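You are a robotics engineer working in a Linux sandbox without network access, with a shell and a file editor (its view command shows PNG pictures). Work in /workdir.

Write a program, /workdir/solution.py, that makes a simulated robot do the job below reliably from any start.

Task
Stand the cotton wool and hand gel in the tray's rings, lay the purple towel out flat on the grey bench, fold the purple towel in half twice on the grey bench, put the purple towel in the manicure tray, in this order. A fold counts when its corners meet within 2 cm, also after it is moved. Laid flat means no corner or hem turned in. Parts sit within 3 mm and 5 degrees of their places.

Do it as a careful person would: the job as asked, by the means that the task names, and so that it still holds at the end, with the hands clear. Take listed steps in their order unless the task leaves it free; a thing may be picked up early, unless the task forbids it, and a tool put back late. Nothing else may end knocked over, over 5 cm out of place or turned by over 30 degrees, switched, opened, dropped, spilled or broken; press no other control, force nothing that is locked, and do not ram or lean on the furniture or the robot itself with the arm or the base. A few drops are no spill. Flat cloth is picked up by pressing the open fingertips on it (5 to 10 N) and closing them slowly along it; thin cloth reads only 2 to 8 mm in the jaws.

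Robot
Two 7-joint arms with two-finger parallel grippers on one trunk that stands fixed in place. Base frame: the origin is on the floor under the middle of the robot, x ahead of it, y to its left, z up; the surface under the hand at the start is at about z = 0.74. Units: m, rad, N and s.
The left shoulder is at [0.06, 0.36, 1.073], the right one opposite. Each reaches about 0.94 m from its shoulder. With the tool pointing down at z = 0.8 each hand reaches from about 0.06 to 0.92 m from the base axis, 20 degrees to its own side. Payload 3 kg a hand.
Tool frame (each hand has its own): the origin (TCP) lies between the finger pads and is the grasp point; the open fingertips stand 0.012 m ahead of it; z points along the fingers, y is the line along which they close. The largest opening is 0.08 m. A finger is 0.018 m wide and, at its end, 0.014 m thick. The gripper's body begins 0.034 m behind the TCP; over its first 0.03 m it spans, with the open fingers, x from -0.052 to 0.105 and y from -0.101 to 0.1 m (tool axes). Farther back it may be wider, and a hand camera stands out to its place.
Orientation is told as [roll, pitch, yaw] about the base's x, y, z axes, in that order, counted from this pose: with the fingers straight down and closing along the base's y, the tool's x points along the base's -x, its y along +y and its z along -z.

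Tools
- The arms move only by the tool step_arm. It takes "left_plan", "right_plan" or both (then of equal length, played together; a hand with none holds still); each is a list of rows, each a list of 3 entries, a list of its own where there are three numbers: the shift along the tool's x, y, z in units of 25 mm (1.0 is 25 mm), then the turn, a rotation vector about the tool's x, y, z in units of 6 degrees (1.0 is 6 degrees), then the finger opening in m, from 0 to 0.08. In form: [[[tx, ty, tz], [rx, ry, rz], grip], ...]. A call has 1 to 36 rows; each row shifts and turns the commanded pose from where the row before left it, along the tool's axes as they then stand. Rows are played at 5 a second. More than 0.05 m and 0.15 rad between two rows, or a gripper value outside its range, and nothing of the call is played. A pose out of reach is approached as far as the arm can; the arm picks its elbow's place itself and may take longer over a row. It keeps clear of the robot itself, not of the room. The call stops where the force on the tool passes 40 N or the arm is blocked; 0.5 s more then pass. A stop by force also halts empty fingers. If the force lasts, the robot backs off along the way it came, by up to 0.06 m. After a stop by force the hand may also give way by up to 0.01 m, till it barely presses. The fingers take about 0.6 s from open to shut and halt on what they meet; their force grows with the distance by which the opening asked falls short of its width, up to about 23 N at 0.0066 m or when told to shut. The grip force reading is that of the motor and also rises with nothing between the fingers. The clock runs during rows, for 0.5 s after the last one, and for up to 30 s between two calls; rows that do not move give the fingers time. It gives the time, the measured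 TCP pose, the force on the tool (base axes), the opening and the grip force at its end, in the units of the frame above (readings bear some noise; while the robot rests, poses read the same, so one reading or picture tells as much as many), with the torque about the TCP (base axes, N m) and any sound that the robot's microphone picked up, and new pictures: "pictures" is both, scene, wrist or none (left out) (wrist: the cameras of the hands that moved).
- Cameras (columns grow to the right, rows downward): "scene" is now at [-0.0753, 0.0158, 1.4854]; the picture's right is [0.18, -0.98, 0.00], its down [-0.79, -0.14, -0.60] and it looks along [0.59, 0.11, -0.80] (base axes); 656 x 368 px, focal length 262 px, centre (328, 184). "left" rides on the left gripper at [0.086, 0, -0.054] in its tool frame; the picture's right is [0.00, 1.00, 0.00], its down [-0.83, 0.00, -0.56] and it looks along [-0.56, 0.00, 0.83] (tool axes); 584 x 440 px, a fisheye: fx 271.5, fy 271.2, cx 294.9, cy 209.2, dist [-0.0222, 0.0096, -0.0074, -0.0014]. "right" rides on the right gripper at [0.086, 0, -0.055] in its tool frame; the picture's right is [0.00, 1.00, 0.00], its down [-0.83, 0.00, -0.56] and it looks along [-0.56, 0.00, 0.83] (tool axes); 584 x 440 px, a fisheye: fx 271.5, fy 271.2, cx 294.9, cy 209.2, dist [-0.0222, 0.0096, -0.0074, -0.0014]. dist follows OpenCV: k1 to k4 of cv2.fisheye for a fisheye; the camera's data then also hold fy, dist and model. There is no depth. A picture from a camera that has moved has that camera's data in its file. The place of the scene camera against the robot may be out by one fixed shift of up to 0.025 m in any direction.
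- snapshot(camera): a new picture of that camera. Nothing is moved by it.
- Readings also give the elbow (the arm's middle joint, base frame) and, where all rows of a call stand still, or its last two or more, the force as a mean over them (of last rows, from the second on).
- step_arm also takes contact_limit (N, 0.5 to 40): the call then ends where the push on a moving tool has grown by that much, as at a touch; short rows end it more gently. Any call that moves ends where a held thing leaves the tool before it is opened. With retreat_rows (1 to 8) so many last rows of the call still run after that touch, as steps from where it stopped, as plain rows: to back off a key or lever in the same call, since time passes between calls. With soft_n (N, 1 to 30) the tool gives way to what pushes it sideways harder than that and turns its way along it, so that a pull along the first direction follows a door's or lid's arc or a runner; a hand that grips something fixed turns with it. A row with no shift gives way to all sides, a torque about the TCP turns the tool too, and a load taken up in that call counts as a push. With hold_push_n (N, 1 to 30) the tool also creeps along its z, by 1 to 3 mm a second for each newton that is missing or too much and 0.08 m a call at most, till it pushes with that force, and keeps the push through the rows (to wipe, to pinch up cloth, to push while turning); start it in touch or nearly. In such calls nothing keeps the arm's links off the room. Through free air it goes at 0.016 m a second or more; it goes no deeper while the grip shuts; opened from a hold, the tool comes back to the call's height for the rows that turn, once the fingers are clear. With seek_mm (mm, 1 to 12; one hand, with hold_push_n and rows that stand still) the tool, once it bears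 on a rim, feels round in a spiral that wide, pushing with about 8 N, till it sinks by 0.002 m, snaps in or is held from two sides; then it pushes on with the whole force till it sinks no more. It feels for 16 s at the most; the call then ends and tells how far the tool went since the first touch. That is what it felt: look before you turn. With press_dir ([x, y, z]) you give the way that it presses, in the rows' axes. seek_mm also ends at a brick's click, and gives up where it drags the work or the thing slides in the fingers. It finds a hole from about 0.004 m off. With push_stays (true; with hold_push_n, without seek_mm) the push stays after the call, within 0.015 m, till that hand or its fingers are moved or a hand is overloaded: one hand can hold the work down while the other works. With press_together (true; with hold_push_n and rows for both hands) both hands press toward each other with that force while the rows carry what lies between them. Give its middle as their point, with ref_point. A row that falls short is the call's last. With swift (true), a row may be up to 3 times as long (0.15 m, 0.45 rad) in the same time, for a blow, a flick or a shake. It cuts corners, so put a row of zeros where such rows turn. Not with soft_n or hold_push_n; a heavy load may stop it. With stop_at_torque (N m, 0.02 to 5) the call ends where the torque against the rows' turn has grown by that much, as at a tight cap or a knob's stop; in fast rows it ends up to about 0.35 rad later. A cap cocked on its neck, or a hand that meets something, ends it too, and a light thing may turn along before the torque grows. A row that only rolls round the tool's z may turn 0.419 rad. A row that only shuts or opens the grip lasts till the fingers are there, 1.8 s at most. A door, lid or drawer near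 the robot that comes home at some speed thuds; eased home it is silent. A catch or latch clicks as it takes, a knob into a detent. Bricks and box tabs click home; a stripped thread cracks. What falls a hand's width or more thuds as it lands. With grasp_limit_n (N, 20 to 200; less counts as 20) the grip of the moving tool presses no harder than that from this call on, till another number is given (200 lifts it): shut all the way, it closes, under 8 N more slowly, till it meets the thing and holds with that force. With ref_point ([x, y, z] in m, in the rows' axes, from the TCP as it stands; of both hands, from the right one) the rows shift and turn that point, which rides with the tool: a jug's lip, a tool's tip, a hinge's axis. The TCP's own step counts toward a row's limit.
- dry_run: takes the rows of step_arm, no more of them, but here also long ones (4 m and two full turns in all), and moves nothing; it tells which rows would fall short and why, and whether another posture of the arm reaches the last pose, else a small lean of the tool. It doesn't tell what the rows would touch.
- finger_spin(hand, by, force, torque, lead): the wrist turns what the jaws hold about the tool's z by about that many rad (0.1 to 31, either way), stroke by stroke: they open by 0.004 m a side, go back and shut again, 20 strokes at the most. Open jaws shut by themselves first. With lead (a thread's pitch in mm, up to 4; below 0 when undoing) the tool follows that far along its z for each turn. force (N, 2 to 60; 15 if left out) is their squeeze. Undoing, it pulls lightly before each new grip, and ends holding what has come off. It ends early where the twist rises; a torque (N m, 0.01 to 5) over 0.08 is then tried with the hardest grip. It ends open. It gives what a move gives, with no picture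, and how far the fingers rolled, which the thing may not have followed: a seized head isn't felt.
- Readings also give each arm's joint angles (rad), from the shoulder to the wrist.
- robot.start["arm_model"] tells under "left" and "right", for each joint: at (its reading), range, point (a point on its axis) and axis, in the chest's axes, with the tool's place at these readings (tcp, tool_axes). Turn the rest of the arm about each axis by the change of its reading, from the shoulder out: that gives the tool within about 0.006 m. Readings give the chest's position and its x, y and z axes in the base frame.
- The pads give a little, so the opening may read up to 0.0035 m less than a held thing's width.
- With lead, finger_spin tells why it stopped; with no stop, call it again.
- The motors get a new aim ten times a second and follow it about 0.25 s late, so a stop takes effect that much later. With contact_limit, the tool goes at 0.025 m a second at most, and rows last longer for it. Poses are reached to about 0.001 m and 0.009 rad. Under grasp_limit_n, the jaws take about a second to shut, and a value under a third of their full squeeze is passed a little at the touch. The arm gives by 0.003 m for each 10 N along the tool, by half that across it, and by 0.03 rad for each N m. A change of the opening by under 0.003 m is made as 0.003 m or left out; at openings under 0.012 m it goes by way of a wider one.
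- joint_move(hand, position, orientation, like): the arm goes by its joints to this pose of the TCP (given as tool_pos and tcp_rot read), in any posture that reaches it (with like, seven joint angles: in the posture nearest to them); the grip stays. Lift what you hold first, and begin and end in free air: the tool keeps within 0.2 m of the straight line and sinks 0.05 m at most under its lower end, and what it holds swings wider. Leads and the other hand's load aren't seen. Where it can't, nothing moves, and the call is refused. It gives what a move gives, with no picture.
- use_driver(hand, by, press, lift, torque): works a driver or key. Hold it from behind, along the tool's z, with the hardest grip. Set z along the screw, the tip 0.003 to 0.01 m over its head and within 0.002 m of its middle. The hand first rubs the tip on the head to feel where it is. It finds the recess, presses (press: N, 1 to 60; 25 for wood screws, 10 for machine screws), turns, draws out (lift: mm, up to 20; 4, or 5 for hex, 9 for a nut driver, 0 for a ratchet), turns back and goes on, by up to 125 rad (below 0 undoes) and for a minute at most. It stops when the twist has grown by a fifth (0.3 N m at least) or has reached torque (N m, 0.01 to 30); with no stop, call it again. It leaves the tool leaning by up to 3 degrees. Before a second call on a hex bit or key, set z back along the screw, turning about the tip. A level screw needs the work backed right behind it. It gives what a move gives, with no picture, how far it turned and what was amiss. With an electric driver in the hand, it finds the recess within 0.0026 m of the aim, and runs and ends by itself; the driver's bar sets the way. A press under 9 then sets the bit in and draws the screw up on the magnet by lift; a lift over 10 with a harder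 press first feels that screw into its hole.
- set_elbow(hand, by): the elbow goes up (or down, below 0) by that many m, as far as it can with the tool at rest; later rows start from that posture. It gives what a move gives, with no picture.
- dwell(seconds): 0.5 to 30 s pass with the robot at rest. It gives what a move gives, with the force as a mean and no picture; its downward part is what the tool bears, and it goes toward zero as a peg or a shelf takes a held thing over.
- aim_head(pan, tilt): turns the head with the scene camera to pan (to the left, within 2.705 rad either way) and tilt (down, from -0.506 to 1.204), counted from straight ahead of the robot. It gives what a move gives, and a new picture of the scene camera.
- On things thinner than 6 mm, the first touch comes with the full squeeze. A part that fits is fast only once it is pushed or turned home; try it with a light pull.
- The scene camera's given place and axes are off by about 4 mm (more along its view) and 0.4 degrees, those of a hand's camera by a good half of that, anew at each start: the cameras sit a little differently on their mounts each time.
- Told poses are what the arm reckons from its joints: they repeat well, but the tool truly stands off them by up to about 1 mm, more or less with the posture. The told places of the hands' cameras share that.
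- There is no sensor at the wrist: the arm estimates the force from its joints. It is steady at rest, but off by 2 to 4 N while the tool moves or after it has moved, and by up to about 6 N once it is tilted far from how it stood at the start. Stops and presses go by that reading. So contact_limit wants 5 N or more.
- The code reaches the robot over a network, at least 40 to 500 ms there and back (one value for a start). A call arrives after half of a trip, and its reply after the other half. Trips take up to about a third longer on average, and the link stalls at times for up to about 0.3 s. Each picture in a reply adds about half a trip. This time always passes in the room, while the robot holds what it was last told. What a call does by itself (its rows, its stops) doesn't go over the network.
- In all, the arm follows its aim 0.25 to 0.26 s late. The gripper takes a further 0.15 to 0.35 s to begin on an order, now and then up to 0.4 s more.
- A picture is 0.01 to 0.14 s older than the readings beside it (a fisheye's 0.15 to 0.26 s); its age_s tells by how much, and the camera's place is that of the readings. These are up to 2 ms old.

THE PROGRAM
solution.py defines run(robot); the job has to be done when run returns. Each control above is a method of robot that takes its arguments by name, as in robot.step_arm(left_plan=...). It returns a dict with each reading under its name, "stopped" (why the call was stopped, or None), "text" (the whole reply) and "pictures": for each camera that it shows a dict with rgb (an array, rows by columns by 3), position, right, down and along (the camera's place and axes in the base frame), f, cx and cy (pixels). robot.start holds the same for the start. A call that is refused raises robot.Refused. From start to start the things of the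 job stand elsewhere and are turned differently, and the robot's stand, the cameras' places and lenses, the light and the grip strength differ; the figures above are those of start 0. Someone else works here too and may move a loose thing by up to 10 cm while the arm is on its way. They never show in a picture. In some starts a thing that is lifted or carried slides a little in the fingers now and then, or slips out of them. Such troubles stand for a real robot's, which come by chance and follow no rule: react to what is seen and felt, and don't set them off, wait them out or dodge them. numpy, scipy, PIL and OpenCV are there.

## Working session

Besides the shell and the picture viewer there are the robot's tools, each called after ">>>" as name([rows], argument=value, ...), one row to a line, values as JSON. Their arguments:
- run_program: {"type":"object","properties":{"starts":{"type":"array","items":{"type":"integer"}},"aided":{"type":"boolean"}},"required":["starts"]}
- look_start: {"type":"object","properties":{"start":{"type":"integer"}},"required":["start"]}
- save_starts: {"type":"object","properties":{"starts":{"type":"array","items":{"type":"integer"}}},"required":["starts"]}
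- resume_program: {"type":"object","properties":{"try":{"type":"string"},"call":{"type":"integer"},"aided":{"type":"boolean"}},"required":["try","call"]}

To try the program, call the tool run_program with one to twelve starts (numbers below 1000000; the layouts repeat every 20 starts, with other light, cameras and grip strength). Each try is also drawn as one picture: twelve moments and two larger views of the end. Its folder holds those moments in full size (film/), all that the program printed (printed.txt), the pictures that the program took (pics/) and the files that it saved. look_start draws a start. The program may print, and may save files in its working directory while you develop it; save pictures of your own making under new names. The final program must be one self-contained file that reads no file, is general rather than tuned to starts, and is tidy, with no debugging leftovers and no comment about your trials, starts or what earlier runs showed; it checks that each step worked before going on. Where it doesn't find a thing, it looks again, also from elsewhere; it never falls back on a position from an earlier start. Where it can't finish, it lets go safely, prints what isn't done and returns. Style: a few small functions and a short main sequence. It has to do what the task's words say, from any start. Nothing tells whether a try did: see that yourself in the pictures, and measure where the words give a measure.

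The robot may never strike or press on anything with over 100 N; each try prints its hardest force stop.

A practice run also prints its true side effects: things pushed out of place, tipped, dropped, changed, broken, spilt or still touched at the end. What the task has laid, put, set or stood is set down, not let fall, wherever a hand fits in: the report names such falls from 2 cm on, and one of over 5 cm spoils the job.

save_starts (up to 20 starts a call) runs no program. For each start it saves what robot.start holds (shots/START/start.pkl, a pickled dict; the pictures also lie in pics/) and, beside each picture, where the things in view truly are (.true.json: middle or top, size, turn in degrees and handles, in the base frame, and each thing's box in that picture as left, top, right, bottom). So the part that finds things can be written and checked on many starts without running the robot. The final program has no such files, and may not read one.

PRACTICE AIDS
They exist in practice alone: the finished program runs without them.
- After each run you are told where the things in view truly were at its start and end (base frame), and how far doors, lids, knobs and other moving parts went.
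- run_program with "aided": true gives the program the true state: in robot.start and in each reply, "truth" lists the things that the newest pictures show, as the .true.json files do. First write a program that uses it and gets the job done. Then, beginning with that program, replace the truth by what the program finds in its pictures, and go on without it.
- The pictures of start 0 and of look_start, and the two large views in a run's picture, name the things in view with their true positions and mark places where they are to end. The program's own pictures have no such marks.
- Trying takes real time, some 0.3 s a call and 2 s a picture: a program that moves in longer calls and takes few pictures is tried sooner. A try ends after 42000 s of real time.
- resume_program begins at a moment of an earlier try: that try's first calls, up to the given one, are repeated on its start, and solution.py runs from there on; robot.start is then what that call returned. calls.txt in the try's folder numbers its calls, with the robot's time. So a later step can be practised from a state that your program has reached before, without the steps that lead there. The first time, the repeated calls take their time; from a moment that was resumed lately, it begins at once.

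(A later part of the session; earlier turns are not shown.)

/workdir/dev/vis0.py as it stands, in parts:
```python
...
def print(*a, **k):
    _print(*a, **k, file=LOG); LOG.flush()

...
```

```bash
cd /workdir/dev; cat t32.py pk.py; cat x0.py; cat x5.py; cat t22.py | head -40
```

```text
# top views of the towel at each look, with true corners
exec(open('/workdir/dev/pk.py').read())
import sys
ims=[]
for a in sys.argv[1:]:
  d,ks=a.split(':'); S=[]
  for tag,A,T in arms_at(d,lambda t:t.split()[1]=='look_at_towel'):
    t=tr(T,'purple towel'); c=np.array(t['centre']); h=min(A.now['pictures'],key=lambda h:distance(A.now['pictures'][h]['position'],c))
    S.append((tag,A.picture(h),t))
  for k in map(int,ks.split(',')):
    tag,cam,t=S[k]; c=np.array(t['centre']); K=np.array(t['own_corners'])
    g=np.stack(np.mgrid[0.17:-0.17:-0.001,-0.25:0.25:0.001],-1)[...,::-1]+c[:2]
    u,v=np.float32(project(cam,np.insert(g,2,0.746,-1))); im=cv2.remap(cam['rgb'],u,v,cv2.INTER_CUBIC)
    m=np.median(im[150:190,200:300,2]); im=np.uint8(np.clip((im*(150/m)-40)*1.5,0,255))
    for i,p in enumerate(K): cv2.circle(im,(int((p[0]-c[0]+.25)*1000),int((c[1]+.17-p[1])*1000)),2,[(255,0,0),(0,255,0),(255,255,0),(0,255,255)][i],-1)
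    cv2.putText(im,d[-3:]+' '+tag.split()[0],(2,14),0,.5,(255,0,0)); ims.append(im)
save(ims,cols=3,scale=1)
# helper: load the stream of shots of a run
import pickle, numpy as np, cv2
exec(open('/workdir/dev/clean.py').read())
def shots(d):
    f=open(f'/workdir/runs/{d}/shots.pk','rb')
    while True:
        try: yield pickle.load(f)
        except EOFError: return
class R0: pass
def arms_at(d, want):
    """yields (tag, arms, truth) with calibrations made as in the run"""
    r=R0(); r.start={}; A=Arms(r)
    for tag,pics,truth,rd in shots(d):
        A.now=dict(rd,pictures=pics)
        fn=tag.split()[1]
        if 'left' in pics and 'left' not in A.grey: A.picture('left')
        if fn=='free_lane' and 'right' not in A.grey: A.picture('right')
        if want(tag): yield tag,A,truth
def tr(truth,name,key='centre'):
    return next((t for t in truth if t['name']==name and key in t),None)
def save(ims,path='/workdir/dev/v.png',cols=2,scale=1):
    h=max(i.shape[0] for i in ims); w=max(i.shape[1] for i in ims)
    ims=[np.pad(i,((0,h-i.shape[0]),(0,w-i.shape[1]),(0,0))) for i in ims]
    while len(ims)%cols: ims.append(ims[0]*0)
    M=np.vstack([np.hstack(ims[i:i+cols]) for i in range(0,len(ims),cols)])
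    cv2.imwrite(path,cv2.resize(M,None,fx=scale,fy=scale,interpolation=cv2.INTER_AREA)[...,::-1])

TRAYS = np.array([[0.489, 0.246], [0.558, 0.272], [0.559, 0.149], [0.504, 0.308], [0.477, 0.251], [0.454, 0.253], [0.557, 0.162], [0.534, 0.255], [0.497, 0.242], [0.438, 0.243], [0.464, 0.257], [0.438, 0.243], [0.466, 0.263], [0.433, 0.148], [0.492, 0.364], [0.491, 0.269], [0.485, 0.268], [0.476, 0.2], [0.509, 0.267], [0.481, 0.247]])
def _layout(robot):
    c = next(t for t in robot.start["truth"] if t["name"] == "manicure tray" and "centre" in t)["centre"][:2]
    return int(np.argmin(np.linalg.norm(TRAYS - c, axis=1)))
def _K(): return np.array(_true("purple towel")["own_corners"])
def _rel(way):
    K = _K(); d = K[[3, 0, 1], :2] - K[2, :2]
    return "a %s c %s M %d" % (_mm(d @ way), _mm(d @ left_of(way)), 1000 * np.linalg.norm(K[:, None, :2] - K[None, :, :2], axis=2).max())
def stand_things(arms): return survey(arms, rough_place(arms, "left", "pink"))[0]
def trial1(arms, outline, pull, last):
    tips = [corner.tip for corner in corners_of(outline)]
    near_left, near_right, far_right, far_left = (min(tips, key=lambda tip: distance(tip, p)) for p in rectangle(outline))
    along = unit(far_left + far_right - near_left - near_right)
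    over = left_of(along)
    starts = {"left": near_right + 0.018 * along + 0.042 * over, "right": far_right - 0.018 * along + 0.042 * over}
    ends = {"left": near_left + 0.03 * along - 0.046 * over, "right": far_left - 0.01 * along - 0.035 * over}
    grips = {"left": edge_grip(starts["left"], over, 0), "right": edge_grip(starts["right"], over, np.pi)}
    K0 = _K(); idx = {"left": np.argmin(np.linalg.norm(K0[:, :2] - near_right, axis=1)), "right": np.argmin(np.linalg.norm(K0[:, :2] - far_right, axis=1))}
    def rel(base=None):
        K = _K(); out = []
        for h in HANDS:
            d = K[idx[h]] - (arms.pos(h) if base is None else at(base[h], BENCH)); out.append(_mm([d[:2] @ along, d[:2] @ over, d[2]]))
        return "[" + " / ".join(out) + "]"
    def pose(hand, p, grip=None): return *reachable(hand, p, grips[hand][1], along, 0.24), grip
    note = [rel(starts)]
    arms.move({"left": [([0.38, near_right[1] + 0.3, 0.9], axes(-0.5)), (at(starts["left"], CLEAR), grips["left"][1])],
               "right": [(at(starts["right"], 0.9), axes(2.4)), (at(starts["right"], CLEAR), grips["right"][1])]})
    pinch(arms, grips, 0.052)
    note += [_mm([arms.opening(h) * 10 for h in HANDS]), rel()]
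    W = {h: [p + at(along, 0) * s * pull / 2 * w for p, w in zip(arc(starts[h], ends[h], 0.76, (0.97, 0.92, 0.9, 0.94, 0.98, 1)), (0, .3, .7, 1, 1, 1))] + [at(ends[h], .767)] for h, s in zip(HANDS, (-1, 1))}
    arms.move({h: [pose(h, p) for p in W[h]] for h in HANDS}, speed=0.12, ease=2, pictures="both")
    note += [_mm([arms.opening(h) * 10 for h in HANDS]), rel()]
    if last:
        arms.play({hand: [pose(hand, at(end + over * (opening - 0.004) / 2, 0.767), opening) for opening in (0.016, 0.028, 0.04, 0.05, 0.05, 0.05)] for hand, end in ends.items()})
        note.append(rel(ends))
        brush = [(0.023, 0.773, 0.05), (0.068, 0.773, 0.03), (0.072, 0.8, 0.03), (0.02, 0.88, 0.03)]
        arms.move({hand: [pose(hand, at(end + s * over, z), grip) for s, z, grip in brush] for hand, end in ends.items()}, speed=0.08)
        note.append(rel(ends))
    _log("TRIAL", _S["n"], "pull %d" % round(pull * 1000), "idx", *idx.values(), *note)
    if not last:
        arms.move({h: [pose(h, p) for p in W[h][-2::-1] + [at(starts[h] - 0.012 * over, .764)]] for h in HANDS}, speed=0.14, ease=2)
        arms.move({h: [pose(h, at(starts[h] - 0.03 * over, .764), .04), pose(h, at(starts[h] - 0.07 * over, .766), .04), pose(h, at(starts[h] - 0.07 * over, .88), .04)] for h in HANDS}, speed=0.08)
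def run(robot):
    try:
        arms = Arms(_Robot(robot)); tray = stand_things(arms); near = rough_place(arms, "right", "purple"); lane = free_lane(arms, tray, near); lay = _layout(robot)
        done, fresh = 0, False
        for attempt in range(15):
            try:
                outline = look_at_towel(arms, near, BENCH + 0.004)
                if fresh and lies_as(outline, TOWEL_LENGTH, TOWEL_WIDTH, 0.013):
                    fresh = False; done += 1
                    trial1(arms, outline, (0.0, 0.008, -0.008)[(done + lay) % 3], done == 5)
                    if done == 5: look_at_towel(arms, near + .07 * Y, BENCH + .007); break
                else:
                    lay_flat(arms, hem_corners(outline, X if attempt else -X), lane); near = np.array([0.54, lane]); fresh = True
            except Setback: let_go(arms); fresh = False
    except Exception: _log(_tb.format_exc())
import sys
exec(open('/workdir/dev/pk.py').read())
ims=[]
for a in sys.argv[1:]:
    d,ks=a.split(':'); ks=[int(k) for k in ks.split(',')]; i=0
    for tag,pics,truth,rd in shots(d):
        if tag.split()[1]=='?' and 'left' in pics:
            if i in ks:
                im=cv2.resize(pics['left']['rgb'][420:270:-1,480:130:-1],None,fx=1.3,fy=1.3,interpolation=cv2.INTER_CUBIC); im=np.uint8(255*(im/255.)**0.7); cv2.putText(im,d[-3:]+' %d o%.1f'%(i,rd['right_opening']*1000),(5,20),0,0.6,(255,0,0),2); ims.append(im)
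            i+=1
save(ims,cols=3)
```

```bash
cd /workdir/dev; python3 t32.py 033_start303:-2,-1 033_start305:-2,-1 030_start242:-2,-1 033_start297:-2,-1 033_start298:-1; python3 - <<'E'
import cv2; print(cv2.imread('/workdir/dev/v.png').shape)
E
```

```text
(1020, 1500, 3)
```

View /workdir/dev/v.png

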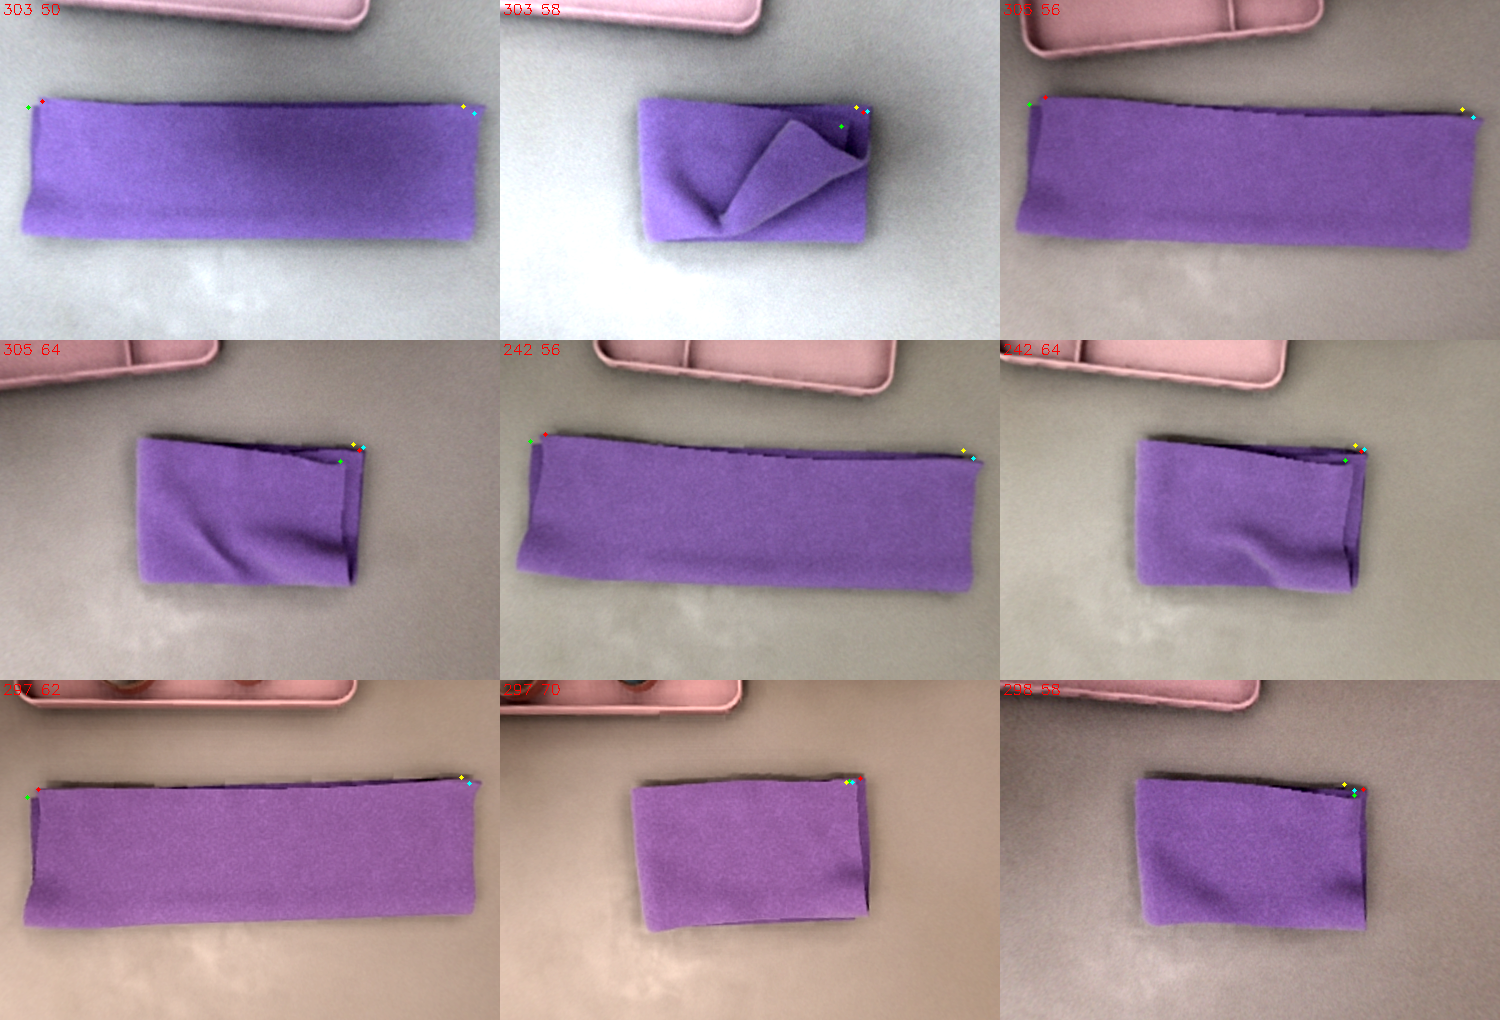

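```bash
cd /workdir/dev; cat t31.py; for r in 026 028 029 030 031 033; do python3 t31.py $r 2>/dev/null | grep near | sed "s/^/$r /" | sed -e 's/open [0-9.]* top [0-9]* deg -\?[0-9]* //' ; done | sort -k8,8n | cut -c1-110; grep -n "left_of(along)" /workdir/runs/02[0-9]_start*/solution.py | grep -i "line =" | sed -e 's/.*runs.\([0-9]*\)_start[0-9]*.solution.py:[0-9]*:/\1/' | sort | uniq
```

```text
# fold results in the towel's own frame
import sys,glob,re,numpy as np
def corners(l): return np.array([[0,0]]+[list(map(int,x.split())) for x in l.split('rel ')[1].split(',')])
def rot(v,deg): a=np.radians(deg); return v@np.array([[np.cos(a),-np.sin(a)],[np.sin(a),np.cos(a)]])
for run in sys.argv[1:]:
  A=[]
  for d in sorted(glob.glob(f'/workdir/runs/{run}_*')):
    L=[l.strip() for l in open(d+'/log.txt')]; f1=None; flat=''
    for i,l in enumerate(L):
        if 'lay_flat open' in l: flat=' '.join(l.split()[3:7])
        if 'lies_as True' in l: deg=int(re.search(r'deg (-?\d+)',l).group(1))
        if 'pinch o' in l: o=l.split(' o ')[1]
        if 'fold_lengthwise open' in l: K=rot(corners(l),deg); f1=np.r_[K[1],K[3]-K[2]]; top=l.split()[6]; of=o; d1=deg
        if 'fold_across open' in l and f1 is not None:
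            K=rot(corners(l),deg); r=np.r_[f1,K[1],K[2],K[3]]; A.append(r)
            print(d[-3:],flat,'deg',d1,'o',of,'top',top,'near %d %d far %d %d | c1 %d %d c2 %d %d c3 %d %d'%tuple(np.round(r)),re.search(r'MAX \d+',l).group())
  print(run,'median',np.round(np.median(A,0)),'sd',np.round(1.48*np.median(np.abs(A-np.median(A,0)),0)))
026 180 o 53 53 top 22 near -10 -1 far 4 -15 | c1 -14 3 c2 -6 8 c3 -2 -2 MAX 14
026 181 o 82 41 top 23 near -9 -4 far 4 -3 | c1 -16 0 c2 -12 -1 c3 -8 0 MAX 16
026 182 o 46 46 top 22 near -8 3 far 4 -9 | c1 -16 7 c2 -6 2 c3 -3 -1 MAX 17
026 183 o 47 47 top 25 near -10 -6 far 6 -13 | c1 -7 1 c2 -11 1 c3 -5 -5 MAX 11
026 184 o 68 64 top 22 near -5 7 far -3 -2 | c1 -19 9 c2 -3 3 c3 -7 5 MAX 20
026 185 o 43 56 top 25 near -14 -7 far 12 -17 | c1 -8 -3 c2 -21 8 c3 -8 -3 MAX 22
026 186 o 42 44 top 24 near -7 -4 far 4 -5 | c1 -15 -1 c2 -20 3 c3 -14 3 MAX 20
026 187 o 59 42 top 23 near -5 -3 far 2 -8 | c1 -14 1 c2 -10 2 c3 -7 -2 MAX 14
026 188 o 54 50 top 24 near -8 -2 far 4 -7 | c1 -13 -1 c2 -9 0 c3 -3 -3 MAX 13
026 189 o 43 59 top 23 near -10 -3 far 6 -3 | c1 -14 0 c2 -12 5 c3 -6 7 MAX 14
026 190 o 56 44 top 25 near -14 -7 far 11 -16 | c1 -14 -3 c2 -11 6 c3 0 -7 MAX 17
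026 191 o 58 58 top 23 near -5 -5 far 5 -8 | c1 -14 2 c2 -10 1 c3 -5 -1 MAX 14
028 203 o 45 61 top 24 near -8 -4 far 3 -6 | c1 -13 -1 c2 -10 -6 c3 -6 -6 MAX 13
028 204 o 55 55 top 22 near -7 0 far -3 -8 | c1 -11 1 c2 -15 3 c3 -18 2 MAX 18
028 205 o 75 46 top 31 near -55 -10 far 1 -8 | c1 16 -11 c2 28 1 c3 29 -3 MAX 29
028 207 o 46 71 top 24 near -8 -6 far 8 -4 | c1 -15 -7 c2 -15 0 c3 -6 1 MAX 16
028 208 o 56 56 top 22 near -11 1 far 8 -11 | c1 -10 3 c2 -8 8 c3 0 0 MAX 11
028 209 o 57 70 top 25 near -19 -6 far 11 -19 | c1 1 -1 c2 -1 4 c3 10 -11 MAX 18
028 210 o 56 63 top 26 near -9 -10 far 5 -14 | c1 -15 -6 c2 -11 0 c3 -6 -10 MAX 16
028 211 o 83 48 top 26 near -11 -10 far 12 -11 | c1 -12 -4 c2 -13 5 c3 -1 -2 MAX 14
028 212 o 59 43 top 23 near -15 9 far 10 -23 | c1 -4 14 c2 -4 18 c3 4 -1 MAX 20
028 213 o 42 43 top 25 near -14 -6 far 14 -15 | c1 -8 1 c2 -13 5 c3 -1 -6 MAX 16
028 214 o 52 44 top 26 near -13 -5 far 8 -11 | c1 -6 -3 c2 -5 -2 c3 2 -10 MAX 10
028 215 o 52 48 top 25 near -18 -5 far 8 -11 | c1 0 -4 c2 -10 -3 c3 -3 -9 MAX 10
029 220 o 42 42 top 22 near -13 6 far 1 -6 | c1 -12 7 c2 -8 8 c3 -7 6 MAX 13
029 221 o 35 66 top 24 near -7 -4 far 2 -5 | c1 -12 0 c2 -5 -1 c3 -3 -1 MAX 12
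029 222 o 46 46 top 25 near -10 -3 far -1 -7 | c1 -13 -1 c2 -5 0 c3 -6 -2 MAX 13
029 223 o 75 52 top 24 near -13 -2 far 5 -9 | c1 -9 0 c2 -11 3 c3 -7 0 MAX 11
029 224 o 53 41 top 22 near -9 0 far 3 -7 | c1 -15 1 c2 -12 3 c3 -9 2 MAX 15
029 225 o 47 68 top 24 near -9 -3 far 0 -5 | c1 -15 -1 c2 -10 -2 c3 -9 0 MAX 15
029 226 o 61 59 top 21 near -12 5 far -2 -8 | c1 -14 8 c2 -5 5 c3 -7 3 MAX 16
029 227 o 42 53 top 25 near -12 -5 far 1 -5 | c1 -11 0 c2 -5 2 c3 -3 1 MAX 11
029 236 o 60 55 top 25 near -8 -6 far 1 -4 | c1 -12 -2 c2 -12 -6 c3 -11 -4 MAX 13
029 237 o 55 58 top 24 near -11 -6 far 4 -10 | c1 -13 -2 c2 -11 -1 c3 -8 -5 MAX 13
029 238 o 65 47 top 23 near -10 -3 far -1 -5 | c1 -13 3 c2 -11 1 c3 -10 2 MAX 13
029 239 o 64 46 top 23 near -13 6 far -2 -11 | c1 -15 11 c2 -10 3 c3 -11 -1 MAX 18
030 240 o 41 46 top 26 near -12 -8 far 6 -5 | c1 -11 -10 c2 -18 -8 c3 -11 -8 MAX 19
030 241 o 46 42 top 25 near -13 -3 far 2 -2 | c1 -14 3 c2 -8 0 c3 -6 2 MAX 14
030 242 o 43 43 top 26 near -15 -8 far 9 -8 | c1 -16 -10 c2 -6 6 c3 3 2 MAX 21
030 243 o 44 48 top 25 near -10 -5 far 4 -8 | c1 -14 -7 c2 -15 -2 c3 -12 -3 MAX 15
030 244 o 43 46 top 25 near -12 -4 far 2 -4 | c1 -13 0 c2 -9 1 c3 -6 1 MAX 13
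030 245 o 44 42 top 25 near -13 -8 far 5 -12 | c1 -10 -3 c2 -14 0 c3 -8 -6 MAX 14
030 246 o 41 82 top 26 near -9 -4 far 3 -1 | c1 -15 -1 c2 -16 -8 c3 -13 -4 MAX 17
030 247 o 46 45 top 20 near -13 5 far -1 -3 | c1 -7 9 c2 -7 4 c3 -8 3 MAX 11
030 248 o 45 48 top 27 near -12 -8 far 7 -10 | c1 -7 -8 c2 -7 -8 c3 1 -11 MAX 11
030 249 o 44 44 top 24 near -12 -3 far 1 -4 | c1 -14 -1 c2 -11 -2 c3 -10 -2 MAX 14
030 250 o 47 47 top 26 near -11 -7 far 5 -9 | c1 -10 0 c2 -18 -3 c3 -14 -6 MAX 18
030 251 o 43 43 top 26 near -13 -12 far 8 -11 | c1 -9 -7 c2 -18 -1 c3 -9 -6 MAX 18
031 252 o 44 46 top 25 near -10 -4 far 3 -2 | c1 -10 -3 c2 -13 -8 c3 -11 -4 MAX 15
031 253 o 45 48 top 25 near -9 -1 far 3 -3 | c1 -15 1 c2 -10 -9 c3 -6 -7 MAX 15
031 254 o 44 46 top 26 near -12 -6 far 10 -9 | c1 -7 -8 c2 5 0 c3 15 -7 MAX 22
031 255 o 49 49 top 25 near -15 -2 far 6 -10 | c1 -5 -3 c2 -17 -4 c3 -12 -7 MAX 17
031 256 o 46 48 top 25 near -13 -5 far 8 -8 | c1 -9 -3 c2 -15 -6 c3 -7 -9 MAX 16
031 258 o 49 49 top 21 near -16 4 far 0 -4 | c1 -11 11 c2 -2 10 c3 -2 9 MAX 15
031 259 o 68 85 top 23 near -13 -2 far 5 -9 | c1 -2 2 c2 -6 4 c3 -2 -2 MAX 7
031 260 o 32 43 top 27 near -19 -2 far -2 -1 | c1 -1 1 c2 5 -1 c3 3 3 MAX 6
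031 261 o 41 41 top 25 near -11 -8 far 4 -7 | c1 -12 -5 c2 -14 -11 c3 -9 -11 MAX 17
031 262 o 46 49 top 25 near -12 -4 far 5 -4 | c1 -12 1 c2 -10 2 c3 -5 3 MAX 12
031 263 o 45 45 top 26 near -13 -9 far 7 -4 | c1 -5 -4 c2 -20 1 c3 -13 1 MAX 20
033 297 o 43 43 top 26 near -11 -8 far 7 -6 | c1 -11 -3 c2 -14 -4 c3 -8 -4 MAX 14
033 298 o 52 52 top 25 near -13 -10 far 11 -11 | c1 -9 -6 c2 -19 4 c3 -9 -1 MAX 19
033 299 o 47 70 top 21 near -9 1 far 2 -2 | c1 -14 3 c2 -10 0 c3 -8 5 MAX 14
033 300 o 43 43 top 26 near -13 -8 far 10 -9 | c1 -7 -6 c2 -12 -4 c3 -2 -8 MAX 12
033 301 o 46 43 top 26 near -9 -8 far 5 -7 | c1 -13 -6 c2 -16 -5 c3 -11 -5 MAX 17
033 302 o 41 41 top 25 near -11 -6 far 5 -4 | c1 -13 -2 c2 -14 -3 c3 -8 -2 MAX 14
033 303 o 46 44 top 25 near -14 -6 far 10 -7 | c1 -21 -14 c2 -7 5 c3 4 1 MAX 29
033 304 o 45 47 top 25 near -10 -9 far 5 -4 | c1 -11 -5 c2 -19 -3 c3 -14 -3 MAX 19
033 305 o 41 46 top 25 near -15 -8 far 11 -7 | c1 -17 -12 c2 -6 6 c3 4 3 MAX 26
033 306 o 45 45 top 26 near -11 -8 far 8 -5 | c1 -16 -4 c2 -13 0 c3 -4 -1 MAX 16
033 307 o 43 47 top 25 near -11 -6 far 9 -7 | c1 -11 -5 c2 -18 -8 c3 -9 -9 MAX 19
033 314 o 48 49 top 26 near -12 -8 far 10 -3 | c1 -8 -6 c2 -18 -10 c3 -9 -9 MAX 20
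024    line = near_crease + 0.092 * left_of(along)
025    line = near_crease + 0.092 * left_of(along)
026    line = near_crease + 0.092 * left_of(along)
027    line = near_crease + 0.092 * left_of(along)
028    line = near_crease + 0.092 * left_of(along)
029    line = near_crease + 0.092 * left_of(along)
```

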